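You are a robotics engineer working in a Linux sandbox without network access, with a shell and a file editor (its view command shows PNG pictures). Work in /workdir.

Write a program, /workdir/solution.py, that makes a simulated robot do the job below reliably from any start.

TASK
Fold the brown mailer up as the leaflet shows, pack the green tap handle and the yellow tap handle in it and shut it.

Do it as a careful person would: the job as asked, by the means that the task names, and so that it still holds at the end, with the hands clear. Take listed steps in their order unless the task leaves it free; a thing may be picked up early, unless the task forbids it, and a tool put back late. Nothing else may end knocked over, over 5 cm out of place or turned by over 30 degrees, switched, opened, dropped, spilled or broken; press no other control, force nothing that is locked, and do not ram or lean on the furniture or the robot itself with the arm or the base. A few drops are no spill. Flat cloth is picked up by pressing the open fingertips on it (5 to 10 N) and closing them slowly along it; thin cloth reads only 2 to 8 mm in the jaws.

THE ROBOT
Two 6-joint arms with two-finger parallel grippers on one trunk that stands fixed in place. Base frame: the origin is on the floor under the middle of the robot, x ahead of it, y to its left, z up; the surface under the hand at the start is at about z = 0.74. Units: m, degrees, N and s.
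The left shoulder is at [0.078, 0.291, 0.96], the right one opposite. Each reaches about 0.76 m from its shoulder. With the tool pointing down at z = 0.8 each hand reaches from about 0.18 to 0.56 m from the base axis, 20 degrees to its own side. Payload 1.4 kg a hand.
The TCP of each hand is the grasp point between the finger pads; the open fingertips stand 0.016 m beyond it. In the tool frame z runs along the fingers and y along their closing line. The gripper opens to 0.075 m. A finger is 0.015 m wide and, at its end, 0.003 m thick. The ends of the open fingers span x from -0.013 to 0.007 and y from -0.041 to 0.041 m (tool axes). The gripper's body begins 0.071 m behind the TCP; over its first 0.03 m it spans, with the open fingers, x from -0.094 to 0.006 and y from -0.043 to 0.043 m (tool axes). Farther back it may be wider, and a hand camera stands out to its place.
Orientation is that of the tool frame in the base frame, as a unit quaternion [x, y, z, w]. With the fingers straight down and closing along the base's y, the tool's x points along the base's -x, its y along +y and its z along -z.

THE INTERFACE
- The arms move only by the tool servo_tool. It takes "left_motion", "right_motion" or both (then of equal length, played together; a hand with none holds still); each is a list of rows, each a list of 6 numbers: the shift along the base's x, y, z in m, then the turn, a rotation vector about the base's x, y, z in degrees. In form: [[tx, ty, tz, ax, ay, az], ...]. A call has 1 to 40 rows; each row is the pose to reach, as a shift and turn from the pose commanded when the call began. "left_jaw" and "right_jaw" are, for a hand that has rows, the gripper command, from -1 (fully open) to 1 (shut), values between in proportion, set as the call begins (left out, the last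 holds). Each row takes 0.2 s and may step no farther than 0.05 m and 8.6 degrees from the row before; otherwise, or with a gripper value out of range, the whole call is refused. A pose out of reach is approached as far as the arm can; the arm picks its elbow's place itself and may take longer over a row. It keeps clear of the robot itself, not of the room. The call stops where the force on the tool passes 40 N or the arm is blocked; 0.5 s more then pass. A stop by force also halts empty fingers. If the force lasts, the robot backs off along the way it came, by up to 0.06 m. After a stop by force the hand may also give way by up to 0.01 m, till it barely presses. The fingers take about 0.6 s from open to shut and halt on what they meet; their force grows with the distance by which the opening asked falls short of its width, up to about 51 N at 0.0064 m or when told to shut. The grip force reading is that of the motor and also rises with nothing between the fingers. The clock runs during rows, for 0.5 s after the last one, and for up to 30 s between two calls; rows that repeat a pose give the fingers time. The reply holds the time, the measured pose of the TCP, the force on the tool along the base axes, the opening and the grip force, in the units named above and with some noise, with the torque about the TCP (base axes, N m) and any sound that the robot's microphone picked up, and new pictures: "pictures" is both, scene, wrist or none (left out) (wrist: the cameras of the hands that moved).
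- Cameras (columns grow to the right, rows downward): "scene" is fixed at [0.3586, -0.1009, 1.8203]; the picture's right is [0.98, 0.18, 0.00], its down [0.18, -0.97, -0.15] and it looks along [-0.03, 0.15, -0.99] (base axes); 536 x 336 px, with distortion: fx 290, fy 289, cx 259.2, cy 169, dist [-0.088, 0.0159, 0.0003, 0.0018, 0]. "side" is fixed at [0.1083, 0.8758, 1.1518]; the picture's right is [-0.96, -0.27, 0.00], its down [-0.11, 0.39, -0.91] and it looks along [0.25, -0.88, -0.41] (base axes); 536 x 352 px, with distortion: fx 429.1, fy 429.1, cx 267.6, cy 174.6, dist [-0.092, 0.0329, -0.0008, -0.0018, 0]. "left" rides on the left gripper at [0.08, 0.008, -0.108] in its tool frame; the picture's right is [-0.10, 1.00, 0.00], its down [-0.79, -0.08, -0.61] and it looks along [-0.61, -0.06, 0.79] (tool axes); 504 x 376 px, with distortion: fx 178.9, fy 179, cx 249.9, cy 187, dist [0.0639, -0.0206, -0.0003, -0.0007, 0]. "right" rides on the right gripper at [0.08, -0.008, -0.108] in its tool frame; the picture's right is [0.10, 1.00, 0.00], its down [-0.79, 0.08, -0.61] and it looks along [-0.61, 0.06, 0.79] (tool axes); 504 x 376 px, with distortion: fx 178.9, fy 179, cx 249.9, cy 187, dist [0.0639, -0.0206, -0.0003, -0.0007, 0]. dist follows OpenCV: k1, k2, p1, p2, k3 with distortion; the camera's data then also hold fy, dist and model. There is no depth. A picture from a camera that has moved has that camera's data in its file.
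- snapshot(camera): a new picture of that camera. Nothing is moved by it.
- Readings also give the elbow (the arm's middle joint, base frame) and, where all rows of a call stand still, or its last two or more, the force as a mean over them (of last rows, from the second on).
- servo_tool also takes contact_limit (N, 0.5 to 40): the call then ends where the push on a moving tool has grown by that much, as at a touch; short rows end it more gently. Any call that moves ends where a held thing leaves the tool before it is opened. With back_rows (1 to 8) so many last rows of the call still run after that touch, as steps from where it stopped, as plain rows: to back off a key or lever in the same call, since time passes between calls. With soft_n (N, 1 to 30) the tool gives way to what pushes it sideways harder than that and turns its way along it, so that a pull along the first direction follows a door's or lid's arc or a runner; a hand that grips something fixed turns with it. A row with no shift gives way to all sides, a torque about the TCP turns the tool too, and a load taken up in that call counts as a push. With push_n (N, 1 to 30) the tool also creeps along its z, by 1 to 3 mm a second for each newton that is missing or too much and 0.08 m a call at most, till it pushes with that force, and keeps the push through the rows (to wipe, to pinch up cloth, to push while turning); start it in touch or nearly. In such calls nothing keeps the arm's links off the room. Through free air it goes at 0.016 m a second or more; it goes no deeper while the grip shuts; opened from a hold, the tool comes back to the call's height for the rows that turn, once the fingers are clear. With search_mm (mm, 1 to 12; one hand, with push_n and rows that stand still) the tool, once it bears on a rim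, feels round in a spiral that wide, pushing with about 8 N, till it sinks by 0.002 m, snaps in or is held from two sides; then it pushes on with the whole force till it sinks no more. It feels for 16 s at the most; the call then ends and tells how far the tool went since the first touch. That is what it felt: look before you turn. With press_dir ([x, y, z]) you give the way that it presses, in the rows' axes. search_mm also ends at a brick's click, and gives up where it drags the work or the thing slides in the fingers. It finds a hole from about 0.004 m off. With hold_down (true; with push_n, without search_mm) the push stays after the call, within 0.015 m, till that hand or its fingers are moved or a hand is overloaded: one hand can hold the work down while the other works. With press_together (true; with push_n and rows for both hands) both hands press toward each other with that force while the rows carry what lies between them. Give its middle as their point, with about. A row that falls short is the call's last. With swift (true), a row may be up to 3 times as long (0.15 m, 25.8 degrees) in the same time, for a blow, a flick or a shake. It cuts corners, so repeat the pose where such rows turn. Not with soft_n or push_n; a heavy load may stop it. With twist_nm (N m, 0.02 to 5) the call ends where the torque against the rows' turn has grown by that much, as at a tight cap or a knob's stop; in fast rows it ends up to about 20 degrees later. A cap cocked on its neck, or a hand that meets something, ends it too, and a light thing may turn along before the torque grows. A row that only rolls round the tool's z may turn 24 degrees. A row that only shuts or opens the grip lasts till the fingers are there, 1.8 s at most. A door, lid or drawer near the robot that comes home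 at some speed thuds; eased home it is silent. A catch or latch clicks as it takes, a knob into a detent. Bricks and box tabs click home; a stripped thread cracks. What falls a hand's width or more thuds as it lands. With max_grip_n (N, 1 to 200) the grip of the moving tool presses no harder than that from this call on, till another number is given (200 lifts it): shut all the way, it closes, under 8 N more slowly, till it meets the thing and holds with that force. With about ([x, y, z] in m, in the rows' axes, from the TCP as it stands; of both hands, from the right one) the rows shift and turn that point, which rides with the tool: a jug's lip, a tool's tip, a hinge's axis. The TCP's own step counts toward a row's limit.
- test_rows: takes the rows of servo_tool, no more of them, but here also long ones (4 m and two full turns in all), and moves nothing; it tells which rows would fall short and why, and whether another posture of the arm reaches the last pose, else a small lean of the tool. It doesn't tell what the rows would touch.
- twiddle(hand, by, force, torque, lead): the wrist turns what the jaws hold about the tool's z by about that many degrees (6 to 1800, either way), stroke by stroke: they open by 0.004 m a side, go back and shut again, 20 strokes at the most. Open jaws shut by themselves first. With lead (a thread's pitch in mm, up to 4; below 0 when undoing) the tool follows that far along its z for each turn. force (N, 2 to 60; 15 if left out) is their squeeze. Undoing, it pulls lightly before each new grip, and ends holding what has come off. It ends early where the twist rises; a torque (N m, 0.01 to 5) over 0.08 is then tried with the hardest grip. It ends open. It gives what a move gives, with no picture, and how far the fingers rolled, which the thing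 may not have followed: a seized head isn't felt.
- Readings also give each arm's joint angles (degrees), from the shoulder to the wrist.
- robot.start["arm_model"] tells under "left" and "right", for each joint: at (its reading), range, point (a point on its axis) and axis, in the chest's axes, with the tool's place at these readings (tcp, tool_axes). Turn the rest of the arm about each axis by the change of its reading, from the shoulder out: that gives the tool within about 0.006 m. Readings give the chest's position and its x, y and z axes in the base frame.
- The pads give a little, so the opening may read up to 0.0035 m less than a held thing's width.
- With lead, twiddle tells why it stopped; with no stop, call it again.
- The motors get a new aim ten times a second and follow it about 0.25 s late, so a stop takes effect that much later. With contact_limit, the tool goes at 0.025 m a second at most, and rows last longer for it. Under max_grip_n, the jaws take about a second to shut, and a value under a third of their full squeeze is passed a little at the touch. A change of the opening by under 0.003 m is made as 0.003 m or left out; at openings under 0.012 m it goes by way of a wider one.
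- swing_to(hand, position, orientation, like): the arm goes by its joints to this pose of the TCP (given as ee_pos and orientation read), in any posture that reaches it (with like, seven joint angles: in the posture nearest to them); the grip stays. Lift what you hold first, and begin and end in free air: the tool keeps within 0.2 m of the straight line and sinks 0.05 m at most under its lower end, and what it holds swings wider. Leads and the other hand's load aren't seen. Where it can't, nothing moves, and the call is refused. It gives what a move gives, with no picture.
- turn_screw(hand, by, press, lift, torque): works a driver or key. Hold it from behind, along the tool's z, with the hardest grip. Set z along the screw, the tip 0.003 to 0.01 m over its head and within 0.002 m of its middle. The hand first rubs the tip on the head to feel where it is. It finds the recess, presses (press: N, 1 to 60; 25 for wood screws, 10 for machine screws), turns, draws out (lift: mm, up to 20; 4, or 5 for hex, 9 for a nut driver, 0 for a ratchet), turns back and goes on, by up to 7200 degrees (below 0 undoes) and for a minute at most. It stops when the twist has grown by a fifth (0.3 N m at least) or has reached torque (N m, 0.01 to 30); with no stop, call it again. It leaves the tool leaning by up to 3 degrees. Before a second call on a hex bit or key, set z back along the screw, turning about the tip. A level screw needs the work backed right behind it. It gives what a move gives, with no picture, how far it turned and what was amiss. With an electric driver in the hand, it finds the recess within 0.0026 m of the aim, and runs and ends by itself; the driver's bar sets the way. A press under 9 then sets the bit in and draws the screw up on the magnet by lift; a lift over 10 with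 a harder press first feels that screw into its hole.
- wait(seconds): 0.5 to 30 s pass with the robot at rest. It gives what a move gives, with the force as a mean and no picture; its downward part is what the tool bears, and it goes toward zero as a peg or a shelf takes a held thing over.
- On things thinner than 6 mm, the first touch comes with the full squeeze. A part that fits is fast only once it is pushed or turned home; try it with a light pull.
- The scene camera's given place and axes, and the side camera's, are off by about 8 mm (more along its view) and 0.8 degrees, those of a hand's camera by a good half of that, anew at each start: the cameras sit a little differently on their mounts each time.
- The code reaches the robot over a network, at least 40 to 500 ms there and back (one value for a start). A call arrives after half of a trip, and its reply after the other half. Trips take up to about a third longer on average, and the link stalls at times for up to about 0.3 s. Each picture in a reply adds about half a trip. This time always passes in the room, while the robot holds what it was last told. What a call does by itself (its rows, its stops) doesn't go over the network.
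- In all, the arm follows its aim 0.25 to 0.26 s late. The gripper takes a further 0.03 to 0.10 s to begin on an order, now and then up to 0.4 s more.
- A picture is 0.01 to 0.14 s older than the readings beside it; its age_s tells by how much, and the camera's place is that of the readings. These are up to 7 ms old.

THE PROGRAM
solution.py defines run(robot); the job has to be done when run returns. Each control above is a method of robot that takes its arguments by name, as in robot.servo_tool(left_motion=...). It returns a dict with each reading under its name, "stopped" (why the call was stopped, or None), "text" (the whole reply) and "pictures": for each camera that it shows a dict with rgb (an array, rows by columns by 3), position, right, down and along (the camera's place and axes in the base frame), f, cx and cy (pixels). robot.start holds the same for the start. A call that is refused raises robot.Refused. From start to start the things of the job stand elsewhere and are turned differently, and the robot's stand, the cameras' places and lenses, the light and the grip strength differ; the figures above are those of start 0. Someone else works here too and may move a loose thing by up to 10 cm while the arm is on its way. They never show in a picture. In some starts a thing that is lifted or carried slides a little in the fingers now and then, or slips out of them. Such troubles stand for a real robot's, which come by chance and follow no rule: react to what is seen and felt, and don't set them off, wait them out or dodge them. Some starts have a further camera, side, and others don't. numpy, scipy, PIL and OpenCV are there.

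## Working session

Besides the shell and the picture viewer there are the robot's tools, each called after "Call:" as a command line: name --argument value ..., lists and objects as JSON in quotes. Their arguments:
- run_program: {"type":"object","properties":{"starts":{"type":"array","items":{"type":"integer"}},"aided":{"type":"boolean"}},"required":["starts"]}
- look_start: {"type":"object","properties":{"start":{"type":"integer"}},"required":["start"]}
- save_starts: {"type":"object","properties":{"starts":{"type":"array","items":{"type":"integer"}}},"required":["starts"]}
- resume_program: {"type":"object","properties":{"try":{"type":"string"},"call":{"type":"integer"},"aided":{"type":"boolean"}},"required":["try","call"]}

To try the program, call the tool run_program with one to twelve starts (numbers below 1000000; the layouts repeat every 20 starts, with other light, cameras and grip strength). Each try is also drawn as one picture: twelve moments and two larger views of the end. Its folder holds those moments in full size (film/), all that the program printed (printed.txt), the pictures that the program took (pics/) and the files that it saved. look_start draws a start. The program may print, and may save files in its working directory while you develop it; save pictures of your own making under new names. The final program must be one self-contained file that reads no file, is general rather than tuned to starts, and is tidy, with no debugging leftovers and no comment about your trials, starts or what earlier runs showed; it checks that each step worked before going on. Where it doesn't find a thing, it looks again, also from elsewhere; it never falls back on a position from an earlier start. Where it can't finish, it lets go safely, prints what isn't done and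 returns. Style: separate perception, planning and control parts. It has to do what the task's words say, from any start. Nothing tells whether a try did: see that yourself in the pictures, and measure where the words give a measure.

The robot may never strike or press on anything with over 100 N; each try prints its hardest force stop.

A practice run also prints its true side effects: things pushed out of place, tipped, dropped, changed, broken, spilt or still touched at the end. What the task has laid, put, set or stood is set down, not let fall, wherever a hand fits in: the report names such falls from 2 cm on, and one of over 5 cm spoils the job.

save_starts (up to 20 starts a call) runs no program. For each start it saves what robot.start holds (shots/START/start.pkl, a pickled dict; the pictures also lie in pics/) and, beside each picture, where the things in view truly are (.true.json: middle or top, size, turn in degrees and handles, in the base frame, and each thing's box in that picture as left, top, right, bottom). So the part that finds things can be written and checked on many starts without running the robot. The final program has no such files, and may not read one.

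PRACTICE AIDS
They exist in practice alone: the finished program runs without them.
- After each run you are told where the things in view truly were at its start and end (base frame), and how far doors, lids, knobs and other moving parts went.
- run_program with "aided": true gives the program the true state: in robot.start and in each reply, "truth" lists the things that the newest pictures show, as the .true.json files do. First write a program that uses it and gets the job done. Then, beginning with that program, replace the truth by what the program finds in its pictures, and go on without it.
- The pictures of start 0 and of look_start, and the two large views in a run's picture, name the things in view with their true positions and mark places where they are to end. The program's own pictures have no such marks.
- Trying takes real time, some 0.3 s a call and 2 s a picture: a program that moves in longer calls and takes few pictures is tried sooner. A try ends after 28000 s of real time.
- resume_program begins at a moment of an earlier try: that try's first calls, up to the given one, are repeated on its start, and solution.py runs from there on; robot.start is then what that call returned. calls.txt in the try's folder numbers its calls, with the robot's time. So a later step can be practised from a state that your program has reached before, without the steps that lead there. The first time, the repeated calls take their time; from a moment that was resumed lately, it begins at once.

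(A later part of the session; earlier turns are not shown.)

```bash
cd /workdir; cat src/40_planning.py src/45_routes.py src/50_control.py
```

```text
# ======================================================================================
# Planning
# ======================================================================================

TIP = np.array([0.0, 0.0, TIP_Z])
UP = np.array([0.0, 0.0, 1.0])
DOWN = np.diag([-1.0, 1.0, -1.0])


class Step:
    """A pose of the tool, and the force with which the fingertips are to push there."""

    def __init__(self, tool, push=(0, 0, 0)):
        self.pose = tool
        self.push = np.asarray(push, float)


def as_step(step):
    return step if isinstance(step, Step) else Step(step)


def placed(matrix, position, across=0.0, along=1.5):
    """The pose of a tool with these axes that has a point level with its fingertips at a position."""
    return pose(matrix, np.asarray(position, float) - matrix @ [along, across, TIP_Z])


def shifted(t, shift):
    return pose(None, shift) @ t


def drawn_back(t, distance):
    return t @ pose(None, (0, 0, -distance))


def row_count(a, b, speed, spin, point=TIP):
    shift = np.linalg.norm(carry(b, point) - carry(a, point))
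    turn = np.linalg.norm(rotation_vector(b[:3, :3] @ a[:3, :3].T))
    return max(1, int(np.ceil(max(shift / speed, turn / spin) - 1e-6)))


def subdivide(start, path, speed, spin):
    """The path in steps of one row, with the fingertips on straight lines."""
    steps = []
    for end in map(as_step, path):
        count = max(row_count(start.pose, end.pose, speed, spin),
                    int(np.ceil(np.linalg.norm(end.push - start.push) / 3 - 1e-6)))
        a, b = carry(start.pose, TIP), carry(end.pose, TIP)
        turn = rotation_vector(end.pose[:3, :3] @ start.pose[:3, :3].T)
        for share in np.arange(1, count + 1) / count:
            steps.append(Step(placed(rotation(turn * share) @ start.pose[:3, :3], a + (b - a) * share, along=0),
                              start.push + (end.push - start.push) * share))
        start = end
    return steps


def between(keys, spacing):
    """Rows of numbers, filled in evenly so that the first column changes by no more than the spacing."""
    keys = np.array(keys, float)
    rows = [keys[0]]
    for a, b in zip(keys, keys[1:]):
        rows += list(np.linspace(a, b, int(np.ceil(abs(b[0] - a[0]) / spacing + 1e-6)) + 1)[1:])
    return rows


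DETOURS = [(0, 0, 60), (0, 0, 130), (0, 70, 20), (0, 80, 90), (0, 160, 60), (0, 150, 150), (-70, 0, 120),
           (-70, 120, 120), (60, 80, 120)]


class Router:
    """Finds a way for one arm through free air, past some things and the other arm."""

    def __init__(self, chain, side, opening, things, other):
        self.chain, self.side = chain, side
        cloud = hand_cloud(opening)
        self.cloud = cloud[np.unique(np.round(cloud / 9), axis=0, return_index=True)[1]]
        self.trees = cKDTree(things), cKDTree(other)

    def gaps(self, q):
        """The gaps to the things, the other arm, the table and the trunk."""
        hand = carry(self.chain.forward(q), self.cloud)
        middles, radii = (part[8:] for part in link_balls(self.chain, q))
        gaps = [min(tree.query(hand, distance_upper_bound=45)[0].min(),
                    (tree.query(middles, distance_upper_bound=90)[0] - radii).min()) for tree in self.trees]
        return np.array(gaps + [min(distance(hand).min(), (distance(middles) - radii).min())
                                for distance in (lambda p: p[:, 2] - TABLE_Z, trunk_distance)])

    def marks(self, q):
        return carry(self.chain.forward(q), [TIP, (90, 0, -110), (-94, 0, -60), (-44, 0, -200)])

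    def span(self, a, b):
        """About how far the hand goes between two postures."""
        return max(np.linalg.norm(self.marks(a) - self.marks(b), axis=1).max(), 2.0 * np.abs(a - b).max())

    def stops(self, q):
        """Postures near this one that may lead round an obstacle."""
        tool = self.chain.forward(q)
        poses = [tool @ pose(None, (0, 0, -50))] + [shifted(tool, np.multiply(d, (1, self.side, 1))) for d in DETOURS]
        return [s for s in (self.chain.solve(t, q) for t in poses) if s is not None and self.chain.margin(s) > 8]

    def route(self, start, end, room):
        """Postures from start to end, the ends left out. Less room is asked for near an end that has less."""
        ends = [(self.marks(q), self.gaps(q)) for q in (start, end)]

        def clear(q):
            marks = self.marks(q)
            need = np.min([gaps - 3 + 0.25 * np.linalg.norm(marks - at, axis=1).max() for at, gaps in ends], axis=0)
            return np.all(self.gaps(q) >= np.minimum(need, room * np.array([1, 1, 1, 0.5])))

        def open_between(a, b):
            line = np.linspace(a, b, int(self.span(a, b) / 10) + 2)[1:-1]
            return all(map(clear, line[2::5])) and all(map(clear, line))

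        if open_between(start, end):
            return []
        rest = self.chain.solve(placed(DOWN, (360, 330 * self.side, TABLE_Z + 200)), self.chain.rest)
        nodes = [start, end] + list(filter(clear, self.stops(start) + self.stops(end)
                                           + self.stops((start + end) / 2) + [rest]))
        costs = np.array([[self.span(a, b) + 40 for b in nodes] for a in nodes])
        checked = set()
        while True:
            before = dijkstra(costs, indices=1, return_predecessors=True)[1]
            if before[0] < 0:
                return None
            way = [0]
            while way[-1] != 1:
                way.append(before[way[-1]])
            for i, j in zip(way, way[1:]):
                if (i, j) not in checked and not open_between(nodes[i], nodes[j]):
                    costs[i, j] = costs[j, i] = np.inf
                    break
                checked.add((i, j))
            else:
                return [nodes[i] for i in way[1:-1]]

    def allows(self, seed, tools):
        """Whether the arm can go through these poses of the tool, well within its range and clear of the things."""
        q = self.chain.posture(tools[0], seed)
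        for tool in tools:
            q = None if q is None else self.chain.solve(tool, q)
            if q is None or self.chain.margin(q) < 6 or np.any(self.gaps(q) < [15, 15, 0, 8]):
                return False
        return True

    def plan(self, start, target):
        """Tool poses that lead from a posture to the target."""
        end = self.chain.posture(target, start)
        for room in () if end is None else (28.0, 18.0, 10.0):
            stops = self.route(start, end, room)
            if stops is not None:
                stops = [start] + stops + [end]
                return [self.chain.forward(q) for a, b in zip(stops, stops[1:])
                        for q in np.linspace(a, b, int(self.span(a, b) / 30) + 2)[1:]]
        raise Unreachable("an arm has no free way to where it has to go")


# ======================================================================================
# Control
# ======================================================================================

FRICTION_LAG = np.array([0.48, 0.5, 0.6, 0.85, 0.85, 0.85])
LAG_PER_TORQUE = np.array([0.1, 0.125, 0.09, 0.25, 1.2, 0.0]) / 1000
UNBORNE_WEIGHT = 0.03
JOINT_STIFFNESS = np.array([70.0, 70.0, 70.0, 20.0, 20.0, 10.0]) * 1000
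ROW_SHIFT, ROW_TURN, MOST_ROWS = 48.0, 8.3, 40


def read_pose(reply, hand):
    x, y, z, w = unit(reply[f"{hand}_orientation"])
    v = np.array([x, y, z])
    matrix = (w * w - v @ v) * np.eye(3) + 2 * np.outer(v, v) + 2 * w * np.cross(np.eye(3), v)
    return pose(matrix, np.array(reply[f"{hand}_ee_pos"]) * 1000)


class Arm:
    """One arm: its readings, its errors as far as they are known, and what it was last told."""

    def __init__(self, name, start):
        self.name = name
        chest = pose(np.array(start["chest axes"]).T, np.array(start["chest position"]) * 1000)
        self.chain = Chain(start["arm_model"][name], chest)
        self.offsets = np.zeros(6)
        self.mount = self.given_mount = inverse(read_pose(start, name)) @ View(name, start["pictures"][name]).given
        self.lags = np.array([FRICTION_LAG, FRICTION_LAG])
        self.read(start)
        self.give_in()

    def read(self, reply):
        coarse = np.array(reply[f"{self.name}_joint angles"])[JOINTS]
        fine = self.chain.solve(read_pose(reply, self.name), coarse)
        self.q = coarse if fine is None or np.abs(fine - coarse).max() > 1 else fine
        self.opening = reply[f"{self.name}_gripper_width"] * 1000
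        self.force = np.array(reply[f"{self.name}_wrist_force"])

    def give_in(self):
        """The robot has taken the measured pose as its command."""
        self.aim, self.goal, self.push = self.q.copy(), self.q.copy(), np.zeros(3)

    @property
    def pose(self):
        return self.chain.forward(self.q + self.offsets)

    @property
    def target(self):
        return self.chain.forward(self.goal + self.offsets)

    @property
    def parts(self):
        return arm_parts(self.chain, self.q + self.offsets, self.opening)

    @property
    def miss(self):
        """From where the fingertips are to where they are meant to be."""
        return carry(self.target, TIP) - carry(self.pose, TIP)

    def trace(self, steps):
        """Joint readings that put the true tool at each step's pose."""
        goals, q = [], self.goal + self.offsets
        for step in steps:
            q = self.chain.solve(step.pose, q)
            if q is None or self.chain.margin(q - self.offsets) < 1.5:
                raise Unreachable(f"the {self.name} arm cannot reach a pose that it needs")
            goals.append(q - self.offsets)
        return np.array(goals)

    def bend(self, q, push):
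        """How far the soft joints must be commanded beyond their place to push with this force,
        and by how much more their friction then makes them trail."""
        torque, weight = self.chain.jacobian(q, TIP)[1][:3].T @ push, self.chain.weight(q)
        return (np.degrees((torque - UNBORNE_WEIGHT * weight) / JOINT_STIFFNESS),
                LAG_PER_TORQUE * np.abs(torque - weight))

    def push_for(self, shift):
        """The force with which the soft joints resist this shift of the fingertips."""
        jacobian = self.chain.jacobian(self.q, TIP)[1][:3]
        return np.linalg.solve(jacobian / JOINT_STIFFNESS @ jacobian.T, shift)

    def lead(self, goals, steps, linger):
        """Commands for the rows: ahead of the goal by the friction's lag while a joint moves."""
        aims, bend = [], self.bend(self.goal, self.push)[0]
        was = self.goal if np.any(self.push) else self.q
        for goal, step in zip(goals, steps):
            before, (bend, lag) = bend, self.bend(goal, step.push)
            way = np.clip((goal - was) / 0.04 + np.clip((bend - before) / 0.1, -1, 1), -1, 1)
            aims.append(goal + bend + way * (lag + np.where(way > 0, *self.lags)))
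            was = goal
        aims += [aims[-1]] * linger + [was + bend]
        limits = self.chain.limits
        return np.clip(aims, limits[:, 0] + 0.3, limits[:, 1] - 0.3), way

    def learn(self, way):
        """After a move through free air, what is left of each joint's error is a lag misjudged."""
        for j in np.flatnonzero(np.abs(way) == 1):
            row = 0 if way[j] > 0 else 1
            self.lags[row, j] += 0.5 * np.clip((self.goal[j] - self.q[j]) * way[j], -0.4, 0.4)


class Rig:
    """Both arms and the cameras."""

    def __init__(self, robot):
        self.robot = robot
        self.reply = robot.start
        self.clicks = 0
        self.scene = View("scene", robot.start["pictures"]["scene"]).given
        self.arms = {hand: Arm(hand, robot.start) for hand in HANDS}

    def call(self, control, **arguments):
        self.reply = getattr(self.robot, control)(**arguments)
        self.clicks += "click" in self.reply["text"]
        for arm in self.arms.values():
            arm.read(self.reply)
        return self.reply

    def look(self, camera):
        """A new picture, with what the arms cover left out of account."""
        view = View(camera, self.robot.snapshot(camera=camera)["pictures"][camera])
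        if camera in self.arms:
            arm = self.arms[camera]
            view.joints = arm.chain.solve(view.given @ inverse(arm.given_mount), arm.q)
            view.opening, view.pose = arm.opening, arm.chain.forward(view.joints + arm.offsets) @ arm.mount
        else:
            view.pose = self.scene
        view.hide([part for arm in self.arms.values() for part in arm.parts])
        return view

    def move(self, paths, speed=30.0, spin=6.0, jaws=None, linger=1, free=False, **options):
        """Takes the hands along their paths of steps together; speed and spin are for one row."""
        steps = {hand: subdivide(Step(self.arms[hand].target, self.arms[hand].push), path, speed, spin)
                 for hand, path in paths.items()}
        count = max(map(len, steps.values()))
        aims, goals, ways = {}, {}, {}
        for hand, own in steps.items():
            arm = self.arms[hand]
            goals[hand] = arm.trace(own)
            aims[hand], ways[hand] = arm.lead(goals[hand], own, linger + count - len(own))
        for hand, opening in (jaws or {}).items():
            options[f"{hand}_jaw"] = float(np.clip(1 - 2 * opening / JAW_SPAN, -1, 1))
        self.play(aims, options)
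        for hand, own in steps.items():
            arm = self.arms[hand]
            arm.goal, arm.push = goals[hand][-1], own[-1].push
            if free:
                arm.learn(ways[hand])

    def paced(self, rows):
        """The rows, with more between them wherever one step would be too long."""
        last, out = {hand: self.arms[hand].aim for hand in rows[0]}, []
        for row in rows:
            parts = max(row_count(*map(self.arms[hand].chain.forward, (last[hand], row[hand])),
                                  ROW_SHIFT, ROW_TURN, (0, 0, 0)) for hand in row)
            out += [{hand: last[hand] + (row[hand] - last[hand]) * (k + 1) / parts for hand in row}
                    for k in range(parts)]
            last = row
        return out

    def play(self, aims, options):
        """Sends joint commands as rows. A stop because card has slid off the fingers is no trouble."""
        rows = [dict(zip(aims, row)) for row in zip(*aims.values())]
        while rows:
            rows = self.paced(rows)
            chunk, rows = rows[:MOST_ROWS], rows[MOST_ROWS:]
            for hand in chunk[0]:
                arm = self.arms[hand]
                origin = arm.chain.forward(arm.aim)
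                options[f"{hand}_motion"] = [
                    [*(t[:3, 3] - origin[:3, 3]) / 1000, *rotation_vector(t[:3, :3] @ origin[:3, :3].T)]
                    for t in (arm.chain.forward(row[hand]) for row in chunk)]
                arm.aim = chunk[-1][hand]
            reply = self.call("servo_tool", **options)
            if "left the tool" in (reply["stopped"] or ""):
                held = {hand: arm.aim for hand, arm in self.arms.items()}
                rows = [{**held, **row} for row in chunk[int(re.search(r"row (\d+)", reply["stopped"])[1]) - 1:] + rows]
                for arm in self.arms.values():
                    arm.aim = arm.q.copy()
            elif reply["stopped"] or "out of reach" in reply["text"]:
                for arm in self.arms.values():
                    arm.give_in()
                raise Trouble(f"a move ended early: {reply['stopped'] or 'out of reach'}")

    def follow(self, paths, speed=5.0, most=8.0, rows=2, gain=(0.8, 0.8, 0.8)):
        """Takes hands along paths against a load, pushing harder, up to a limit, wherever they fall behind."""
        steps = {hand: subdivide(Step(self.arms[hand].target, self.arms[hand].push), path, speed, 6.0)
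                 for hand, path in paths.items()}
        extra = {hand: np.zeros(3) for hand in paths}
        for first in range(0, max(map(len, steps.values())), rows):
            self.move({hand: [Step(step.pose, step.push + extra[hand]) for step in own[first:first + rows]]
                       for hand, own in steps.items() if first < len(own)})
            for hand in paths:
                extra[hand] += gain * self.arms[hand].push_for(self.arms[hand].miss * np.sign(gain))
                extra[hand] *= min(1.0, most / (np.linalg.norm(extra[hand]) + 1e-9))

    def settle(self, *hands, within=0.7):
        """Nudges hands that are in free air until they are where they are meant to be."""
        for _ in range(3):
            off = [hand for hand in hands if np.linalg.norm(self.arms[hand].miss) > within]
            if not off:
                return
            self.move({hand: [Step(self.arms[hand].target)] for hand in off}, linger=2, free=True)

    def grip(self, hand, opening, **options):
        """Opens or shuts the fingers while the arm holds still."""
        self.call("servo_tool", **{f"{hand}_motion": [[0.0] * 6] * 2,
                                   f"{hand}_jaw": float(np.clip(1 - 2 * opening / JAW_SPAN, -1, 1))}, **options)
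```

```bash
cd /workdir; cat src/55_bench.py src/58_job.py
```

```text
class Bench:
    """The hands at the table: what is known of the things on it, and moves in the mailer's frame."""

    def __init__(self, rig):
        self.rig = rig
        self.place = self.leaflet = None
        self.folds = {name: 0.0 for name in PANELS if name != "floor"}
        self.handles = {}

    def world(self, hand, step):
        step, frame = as_step(step), self.place @ MIRROR[hand]
        return Step(frame @ step.pose @ MIRROR[hand], frame[:3, :3] @ step.push)

    def local(self, hand, measured=False):
        """Where a hand is meant to be, or is, in the frame of its moves."""
        arm = self.rig.arms[hand]
        return MIRROR[hand] @ inverse(self.place) @ (arm.pose if measured else arm.target) @ MIRROR[hand]

    def go(self, hand, path, opening=None, **options):
        self.rig.move({hand: [self.world(hand, step) for step in path]},
                      jaws=None if opening is None else {hand: opening}, **options)

    def follow(self, hand, path, **options):
        self.rig.follow({hand: [self.world(hand, step) for step in path]}, **options)

    def withdraw(self, hand, *shifts, back=0.0, speed=15.0):
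        """Stops pushing, draws the tool back along its fingers and then shifts it."""
        tool = self.local(hand)
        self.go(hand, [tool, drawn_back(tool, back)] + [shifted(drawn_back(tool, back), s) for s in shifts], speed=speed)

    def obstacles(self):
        return np.vstack([carry(self.place, mailer_points(self.folds)), carry(self.leaflet, LEAFLET_POINTS)]
                         + [carry(place, HANDLE_POINTS) for place in self.handles.values()])

    def router(self, hand, opening, things):
        arm = self.rig.arms[hand]
        return Router(arm.chain, SIDE[hand], max(arm.opening, opening), things,
                      np.vstack(self.rig.arms[OTHER[hand]].parts))

    def travel(self, hand, tool, opening=None):
        """Takes a hand through free air to a pose in the base frame."""
        arm = self.rig.arms[hand]
        path = self.router(hand, opening or 0.0, self.obstacles()).plan(arm.goal + arm.offsets, tool)
        self.rig.move({hand: path}, speed=40, spin=8, jaws=None if opening is None else {hand: opening}, free=True)

    def approach(self, hand, step, opening=None):
        self.travel(hand, self.world(hand, step).pose, opening)

    def step_aside(self, *hands):
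        for hand in hands:
            self.travel(hand, aside(hand), JAW_SPAN)

    def look(self, camera):
        """A picture, with the arms and the leaflet left out of account."""
        view = self.rig.look(camera)
        if self.leaflet is not None:
            view.hide([carry(self.leaflet, LEAFLET_POINTS)], 6)
        return view

    def survey(self, looker=None, expected=None):
        """Measures the mailer's place and folds anew. A free hand may go to where it sees it well."""
        self.folds.update(expected or {})
        if looker:
            self.approach(looker, LOOKOUT, JAW_SPAN)
        self.measure([self.look(camera) for camera in ("scene", *HANDS)], list(expected or {}))

    def locate(self, colour):
        """Finds a handle, first near where it was and then anywhere, from elsewhere if need be."""
        hand = HANDLES[colour]
        near = self.handles[colour][:3, 3] if colour in self.handles else None
        for viewpoint in [None, aside(hand)] + searching(hand):
            if viewpoint is not None:
                self.travel(hand, viewpoint, JAW_SPAN)
            for camera in (hand, "scene"):
                place, fit = find_handle(self.look(camera), colour, near if viewpoint is None else None)
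                if fit > 0.33:
                    self.handles[colour] = place
                    return
        raise Trouble(f"the {colour} handle is nowhere to be seen")

    def hold(self, hand, spot):
        """Presses the mailer on the table with a hand's fingertips."""
        lean, point, force, opening = HOLDS[spot]
        point = np.array([*point, CARD])
        self.approach(hand, touching(lean, point, clear=70), opening)
        self.go(hand, [touching(lean, point, clear=9)], free=True)
        self.rig.settle(hand)
        self.go(hand, [touching(lean, point), touching(lean, point, force=force)], speed=3)

    def let_go(self, hand):
        self.withdraw(hand, (0, 0, 70))

    def pinch(self, hand, what, thinnest=1.0, thickest=4.5):
        self.rig.grip(hand, 0)
        if not thinnest < self.rig.arms[hand].opening < thickest:
            raise Trouble(f"the {hand} fingers did not get hold of {what}")

    def require(self, fold, low, high=180.0):
        if not low < self.folds[fold] < high:
            raise Trouble(f"the crease of the {fold} stands at {self.folds[fold]:.0f} degrees")


class Job(Bench):
    """The steps of the job."""

    def find_things(self):
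        self.rig.move({hand: [aside(hand)] for hand in HANDS}, jaws=dict.fromkeys(HANDS, JAW_SPAN), free=True)
        view = self.rig.look("scene")
        self.place, fit = find_blank(view, (400, 0, 0), (260, 300, 180))
        view.hide([carry(self.place, points) for points in PANEL_POINTS.values()], 2)
        self.leaflet, fit = find_leaflet(view)
        for colour in HANDLES:
            place, fit = find_handle(view, colour)
            if fit > 0.25:
                self.handles[colour] = place

    def calibrate(self):
        """Measures the errors of the arms and the cameras by looking at the flat blank."""
        middle = planar(np.clip(self.place[0, 3], 320, 400), np.clip(self.place[1, 3], -60, 60), 0)
        views = {hand: [] for hand in HANDS}
        for hand in HANDS:
            for look in CALIBRATION_LOOKS:
                try:
                    self.travel(hand, middle @ MIRROR[hand] @ look @ MIRROR[hand])
                except Unreachable:
                    continue
                views[hand].append(self.rig.look(hand))
            self.step_aside(hand)
        scene = self.rig.look("scene")
        offsets, mounts, self.place = calibrate_arms(self.rig.arms, views, self.place)
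        for hand, arm in self.rig.arms.items():
            arm.offsets, arm.mount = offsets[hand], mounts[hand]
        self.rig.scene = calibrate_fixed(scene, self.place)
        correction = inverse(find_blank(scene, place_of(self.place), (64, 64, 12))[0])
        self.leaflet = self.place @ correction @ self.leaflet
        self.handles = {colour: self.place @ correction @ place for colour, place in self.handles.items()}

    # ---- the handles ----

    def plan_carry(self, colour, goals):
        """A grasp, and the places by which the handle goes from where it lies to the end of one of the goals."""
        hand, place = HANDLES[colour], self.handles[colour]
        router = self.router(hand, JAW_SPAN, carry(self.leaflet, LEAFLET_POINTS))
        for grasp in handle_grasps():
            for way in sorted((way for goal in goals for way in carrying(place, goal)), key=turning):
                tools = [shifted(place @ grasp, HOVER), place @ grasp] + [stop @ grasp for stop in way]
                if router.allows(self.rig.arms[hand].q, tools + [shifted(tools[-1], HOVER)]):
                    return grasp, way
        raise Trouble(f"the {colour} handle is out of reach")

    def pick(self, colour, goals):
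        """Takes hold of a handle, after a last look at it from just above."""
        hand = HANDLES[colour]
        arm = self.rig.arms[hand]
        for _ in range(5):
            self.locate(colour)
            grasp, way = self.plan_carry(colour, goals)
            tool = self.handles[colour] @ grasp
            if row_count(arm.target, shifted(tool, HOVER), 20, 10) == 1:
                break
            self.travel(hand, shifted(tool, HOVER), JAW_SPAN)
        self.rig.move({hand: [shifted(tool, 28 * UP)]}, jaws={hand: JAW_SPAN}, free=True)
        self.rig.settle(hand)
        self.rig.move({hand: [tool]}, speed=8)
        self.pinch(hand, f"the {colour} handle", HANDLE_WIDTH - 7, HANDLE_WIDTH + 5)
        return grasp, way

    def move_handle(self, colour, goals, release):
        """Carries a handle low over the table, sets it down and lets go by opening the fingers so wide."""
        hand = HANDLES[colour]
        arm = self.rig.arms[hand]
        grasp, way = self.pick(colour, goals)
        tools = [stop @ grasp for stop in way]
        self.rig.move({hand: tools[:1]}, speed=8)
        self.rig.move({hand: tools[1:-1]}, speed=20)
        self.rig.settle(hand)
        self.look(hand)
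        self.rig.move({hand: tools[-1:]}, speed=8)
        self.rig.grip(hand, release)
        self.rig.move({hand: [shifted(tools[-1], way[-1][:3, :3] @ HOVER)]}, speed=12)
        self.handles[colour] = planar(*place_of(way[-1]))
        self.locate(colour)

    def park_handles(self):
        """Lays the handles beside the room that the folding needs."""
        for colour, hand in HANDLES.items():
            self.move_handle(colour, berths(hand), JAW_SPAN)
            self.step_aside(hand)

    def pack_handles(self):
        for colour, hand in HANDLES.items():
            self.survey(hand)
            self.move_handle(colour, packings(hand, self.place), HANDLE_WIDTH + 7)
            self.step_aside(hand)

    # ---- moving the mailer ----

    def room_to_leaflet(self):
        """The least x of the leaflet's foot straight ahead of the robot."""
        foot = carry(self.leaflet, LEAFLET_POINTS[LEAFLET_POINTS[:, 2] == 0])
        return foot[np.argsort(np.abs(foot[:, 1]))[:20], 0].min()

    def slide(self, x):
        """Slides the mailer to straight ahead of the robot, with its lid pointing away."""
        goal = planar(x, 0, 0)
        for _ in range(8):
            if np.linalg.norm((goal - self.place)[:2, 3]) < 8 and abs(yaw_of(self.place)) < 2.5:
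                return
            paths, end = sliding(self.place, goal)
            for hand, path in paths.items():
                self.travel(hand, shifted(path[0].pose, 70 * UP), 0)
            self.rig.move({hand: [shifted(path[0].pose, 9 * UP)] for hand, path in paths.items()}, free=True)
            self.rig.move({hand: [path[0].pose, Step(path[0].pose, path[0].push * UP), path[0]]
                           for hand, path in paths.items()}, speed=3)
            self.rig.follow({hand: path[1:] + path[-1:] * 6 for hand, path in paths.items()}, speed=15,
                            most=4, rows=3, gain=(0.8, 0.8, 0))
            self.rig.move({hand: [Step(path[-1].pose, path[-1].push * UP), path[-1].pose,
                                  shifted(path[-1].pose, 70 * UP)] for hand, path in paths.items()}, speed=15)
            self.place = end
            self.approach("left", LOOKOUT, JAW_SPAN)
            self.survey("right")
        raise Trouble("the mailer does not follow the fingertips")

    def square_blank(self):
        self.slide(np.clip(self.room_to_leaflet() - BLANK_END - 30, 300, 350))

    # ---- folding ----

    def flick(self, hand, flap):
        """Bends a flat flap up by pushing on its edge with a fingertip, so that it stays a little raised."""
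        def nail():
            return carry(self.local(hand, measured=True), (5, JAW_SPAN / 2, TIP_Z)) - [0, flap.edge, 0]

        self.approach(hand, flap.nail(20, 40), JAW_SPAN)
        self.go(hand, [flap.nail(8, 12)], free=True)
        self.rig.settle(hand)
        self.go(hand, [flap.nail(8, -2), flap.nail(8, -2, (0, 0, -2))], speed=3)
        bite, arc = flap.flick(nail()[2])
        self.go(hand, bite, speed=3)
        self.go(hand, arc, speed=3)
        _, beyond, z = nail()
        self.go(hand, [flap.nail(beyond + 3, z + 2), flap.nail(10, z + 8)], speed=8)

    def scoop(self, hand, flap, what):
        """Gets the lower finger under a raised flap and pinches it."""
        self.approach(hand, flap.shovel(20, 30), flap.opening)
        self.go(hand, [flap.shovel(14, 12)], speed=15, free=True)
        self.rig.settle(hand)
        self.go(hand, [flap.shovel(12, flap.height)], speed=4, free=True)
        self.rig.settle(hand)
        self.go(hand, [flap.shovel(-flap.depth, flap.height), flap.grasp], speed=4)
        self.pinch(hand, what)

    def crease_walls(self):
        """Swings the blank up by a wing, first at the front wall's crease and then at the back wall's."""
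        worker, holder = "right", "left"
        self.hold(holder, "lid")
        self.survey(worker)
        self.flick(worker, WING)
        self.survey(worker, {"right wing": 18})
        self.require("right wing", 8)
        self.scoop(worker, WING, "a wing")
        self.let_go(holder)
        self.survey(holder, {"right wing": 40})
        self.hold(holder, "front wall")
        grasp = self.local(worker)
        self.go(worker, swinging(grasp, FRONT_X, range(5, 71, 5), 1.5) + swinging(grasp, FRONT_X, range(65, 29, -5)),
                speed=12)
        self.let_go(holder)
        self.go(worker, swinging(grasp, FRONT_X, range(25, -1, -5)), speed=12)
        self.survey(holder, {"front": 28})
        self.require("front", 12)
        self.hold(holder, "floor's front")
        self.survey()
        grasp = self.local(worker)
        self.go(worker, swinging(grasp, BACK_X, range(5, 71, 5), 2.2) + swinging(grasp, BACK_X, range(65, 31, -5)),
                speed=8)
        self.rig.grip(worker, 40)
        self.withdraw(worker, back=55)
        self.survey(worker, {"back": 27, "lid": 0, "right wing": 27})
        self.require("back", 12)

    def raise_back_wall(self):
        """Bends the back wall far over, so that it springs back to upright. The holder bends the lid away."""
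        worker, holder = "right", "left"
        under, up, down, over, back = back_wall_moves(np.clip(self.folds["back"] + 0.65 * self.folds["lid"] - 2, 18, 30))
        self.approach(worker, under[0], 0)
        self.go(worker, under, speed=15)
        self.go(worker, up, speed=12)
        self.go(worker, down, speed=8)
        self.follow(worker, over)
        (out, _, spin), point, _, _ = HOLDS["floor's front"]
        for lean in (2, -12):
            self.go(holder, [touching((out, lean, spin), np.array([*point, CARD]), force=16)], spin=3)
        self.go(worker, back, speed=6)
        self.withdraw(worker, (15, 10, 0), (22, 80, 10), speed=10)
        self.let_go(holder)
        self.survey(worker, {"back": 78, "lid": -40})
        self.require("back", 62)

    def raise_front_wall(self):
        worker, holder = "right", "left"
        self.slide(min(self.room_to_leaflet() - 170, 430))
        self.hold(holder, "floor's back")
        self.survey(worker)
        behind, over, back = front_wall_moves(self.folds["front"])
        self.approach(worker, shifted(behind.pose, (0, 30, 70)), 0)
        self.go(worker, [behind], free=True)
        self.follow(worker, over)
        self.go(worker, back, speed=8)
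        self.withdraw(worker, (0, 10, 50))
        self.let_go(holder)
        self.survey(worker, {"front": 78})
        self.require("front", 62)

    def fold_ears(self):
        for worker in ("right", "left"):
            holder = OTHER[worker]
            self.approach(worker, LOOKOUT)
            self.hold(holder, "floor's side")
            self.survey(worker)
            for wall in ("front", "back"):
                fold, back = ear_moves(wall, self.folds[wall] + 5)
                self.approach(worker, shifted(fold[0].pose, (0, 30, 10)), 0)
                self.go(worker, fold[:1], speed=20, free=True)
                self.follow(worker, fold, speed=6, most=2, rows=3)
                self.go(worker, back, speed=8)
                self.withdraw(worker, (0, 60, 60))
                self.survey(worker, {f"{worker} {wall} ear": 90, wall: self.folds[wall] - 3})
                self.require(f"{worker} {wall} ear", 60)
            if worker == "right":
                self.let_go(holder)

    def raise_side(self, hand):
        """Bends a side's outer wall up, so that it stays half raised."""
        top, outer = f"{hand} top", f"{hand} outer"
        self.flick(hand, SIDE_FLAP)
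        self.survey(hand, {top: 22, f"{hand} inner": 6})
        self.scoop(hand, SIDE_FLAP, "a side wall")
        self.go(hand, SIDE_FLAP.raising(), speed=10)
        self.rig.grip(hand, 40)
        self.withdraw(hand, (0, 50, 0), back=45)
        self.survey(hand, {outer: 42, top: 25})
        self.require(outer, 25)

    def press_ears(self, hand):
        """Presses the ears on the hand's side level, which draws the front and back walls upright."""
        self.approach(hand, on_ears(120), 64)
        self.go(hand, [on_ears(74)], free=True)
        self.rig.settle(hand)
        self.go(hand, [on_ears(61, 2), on_ears(60, 6)], speed=3)
        for opening, z, force in ((52, 59, 9), (40, 57, 12), (28, 54, 14), (18, 52, 15), (10, 50, 15)):
            self.go(hand, [on_ears(z, force)], opening, speed=3)

    def roll_side(self, hand):
        """Pushes the outer wall up, rolls the inner wall over the ears and presses its tab home."""
        arm, clicks = self.rig.arms[hand], self.rig.clicks
        behind = SIDE_FLAP.behind(35, clear=6)
        self.approach(hand, shifted(behind.pose, (0, 50, 10)), 0)
        self.rig.settle(hand)
        self.go(hand, [behind] + [SIDE_FLAP.behind(angle, 2) for angle in range(44, 93, 8)], speed=8)
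        for opening, step in SIDE_FLAP.rolling():
            self.go(hand, [step], opening, speed=6)
        for _ in range(4):
            self.go(hand, [SIDE_FLAP.astride(10, 28)], 0, speed=6, max_grip_n=200)
            self.rig.grip(hand, 0)
            if arm.opening < 10:
                tool = self.local(hand, measured=True)
                self.go(hand, [tool, Step(tool, -14 * UP)])
                self.rig.grip(hand, 0, max_grip_n=6)
                self.go(hand, [Step(tool, -14 * UP)])
                self.go(hand, [self.local(hand, measured=True)])
            if self.rig.clicks > clicks:
                break
            self.rig.grip(hand, arm.opening + 5)
        else:
            raise Trouble(f"the tab of the {hand} wall does not click home")
        self.rig.grip(hand, 0, max_grip_n=200)
        self.folds.update({name: angle for name, angle in BOX.items() if not name.startswith(OTHER[hand])})

    def roll_first_side(self):
        worker, holder = "left", "right"
        self.raise_side(worker)
        self.let_go(holder)
        self.survey(holder)
        self.press_ears(holder)
        self.roll_side(worker)
        self.go(worker, [Step(self.local(worker), -10 * UP)])
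        self.withdraw(holder, (0, 0, 60))

    def roll_second_side(self):
        self.survey("right")
        self.raise_side("right")
        self.roll_side("right")
        for hand in HANDS:
            self.go(hand, [self.local(hand)])
            self.rig.grip(hand, 30)
            self.withdraw(hand, (0, 0, 70))
        self.step_aside("right")

    # ---- shutting ----

    def hold_wall(self, hand):
        self.approach(hand, shifted(WALL_GRIP, (0, 15, 45)), 36)
        self.rig.settle(hand)
        self.go(hand, [WALL_GRIP], speed=10)
        self.pinch(hand, "the front wall")
        self.go(hand, [Step(WALL_GRIP, -10 * UP)])

    def leave_wall(self, hand):
        self.go(hand, [self.local(hand)])
        self.rig.grip(hand, 30)
        self.withdraw(hand, (0, 15, 50))

    def fold_tuck(self):
        worker, holder = "left", "right"
        self.survey(holder)
        self.hold_wall(holder)
        self.survey(worker)
        hook, grasp, fold = tuck_moves(self.folds["lid"])
        self.approach(worker, shifted(hook[0], (-5, 55, 15)), 50)
        self.rig.settle(worker)
        self.go(worker, hook, speed=10)
        self.go(worker, [grasp], 0, speed=10)
        self.pinch(worker, "the tuck flap")
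        self.go(worker, fold, speed=10)
        self.rig.grip(worker, 40)
        self.withdraw(worker, back=60)
        self.survey(worker, {"lid": -4, "tuck": 54})
        self.require("tuck", 35)

    def fold_wing(self, hand):
        """Pushes a wing round and squeezes it flat on the lid, so that it springs back to a right angle."""
        lid = self.folds["lid"]
        self.approach(hand, drawn_back(behind_wing(lid, 0, clear=14).pose, 50), WING_OPENING)
        self.rig.settle(hand)
        self.go(hand, [behind_wing(lid, 0, clear=14), behind_wing(lid, 0)], speed=10)
        for angle in (30, 60, 90, 120, 145):
            self.follow(hand, [behind_wing(lid, a, 3.2) for a in (angle - 20, angle - 10, angle)], most=3)
        for opening, depth in ((34, 8), (18, 4), (0, 3)):
            self.go(hand, [round_wing(lid, depth)], opening, speed=6)
        self.pinch(hand, "a folded wing", 4.0, 9.0)
        self.go(hand, [behind_wing(lid, 140)], WING_OPENING, speed=8)
        self.go(hand, [behind_wing(lid, angle, clear=3) for angle in range(130, 69, -10)], speed=10)
        self.withdraw(hand, back=40)
        self.survey(hand, {f"{hand} wing": 100, "lid": lid - 2})
        self.require(f"{hand} wing", 80)

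    def fold_wings(self):
        self.fold_wing("left")
        self.leave_wall("right")
        self.survey("right")
        self.hold_wall("left")
        self.survey()
        self.fold_wing("right")
        tool, pull = self.local("left"), np.array([362 - self.place[0, 3], 0, 1])
        self.go("left", [tool])
        self.follow("left", [shifted(tool, pull)], speed=8, most=3)
        self.place = self.place @ planar(pull[0], 0, 0, 0)
        self.leave_wall("left")

    def shut_lid(self):
        """One hand backs the box while the other leads the tuck flap in behind the front wall."""
        worker, holder = "right", "left"
        self.survey(worker)
        self.approach(holder, shifted(backstop(clear=16).pose, (0, 60, 10)), 0)
        self.go(holder, [backstop(clear=12)], speed=15)
        self.rig.settle(holder)
        self.go(holder, [backstop()], speed=4)
        self.survey()
        lid, tuck = self.folds["lid"], self.folds["tuck"]
        self.approach(worker, steering(lid, tuck - 5, -18, share=0, clear=28), SHUT_OPENING)
        self.rig.settle(worker)
        self.go(worker, [steering(lid, tuck - 5, -14, share=0, clear=4), steering(lid, tuck, -14, share=0.3)], speed=5)
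        for key in [(lid + 4, 70, -12, 80), (lid + 8, 90, -10, 90)] + SHUT_KEYS:
            step = steering(*key)
            self.go(holder, [backstop(max(step.push[0] - 1, 0))])
            self.follow(worker, [step], most=3)
        self.go(holder, [backstop()])
        for key in ((68, -25, 1), (78, -12, 4), (88, -8, 6), (91, -8, 12)):
            self.go(worker, [on_lid(*key)], speed=5)
        self.withdraw(worker, (0, 0, 80), speed=8)
        self.withdraw(holder, (15, 10, 0), (15, 70, 20))
        self.survey(worker, {"lid": 90, "tuck": 88, "left wing": 90, "right wing": 90})
        self.require("lid", 84)
        self.step_aside(*HANDS)


STEPS = [("find the things", Job.find_things), ("calibrate the arms", Job.calibrate),
         ("lay the handles aside", Job.park_handles), ("square the blank up", Job.square_blank),
         ("crease the front and back walls", Job.crease_walls), ("raise the back wall", Job.raise_back_wall),
         ("raise the front wall", Job.raise_front_wall), ("fold the ears in", Job.fold_ears),
         ("roll the left wall in", Job.roll_first_side), ("roll the right wall in", Job.roll_second_side),
         ("pack the handles", Job.pack_handles), ("fold the tuck flap", Job.fold_tuck),
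         ("fold the wings", Job.fold_wings), ("shut the lid", Job.shut_lid)]
```

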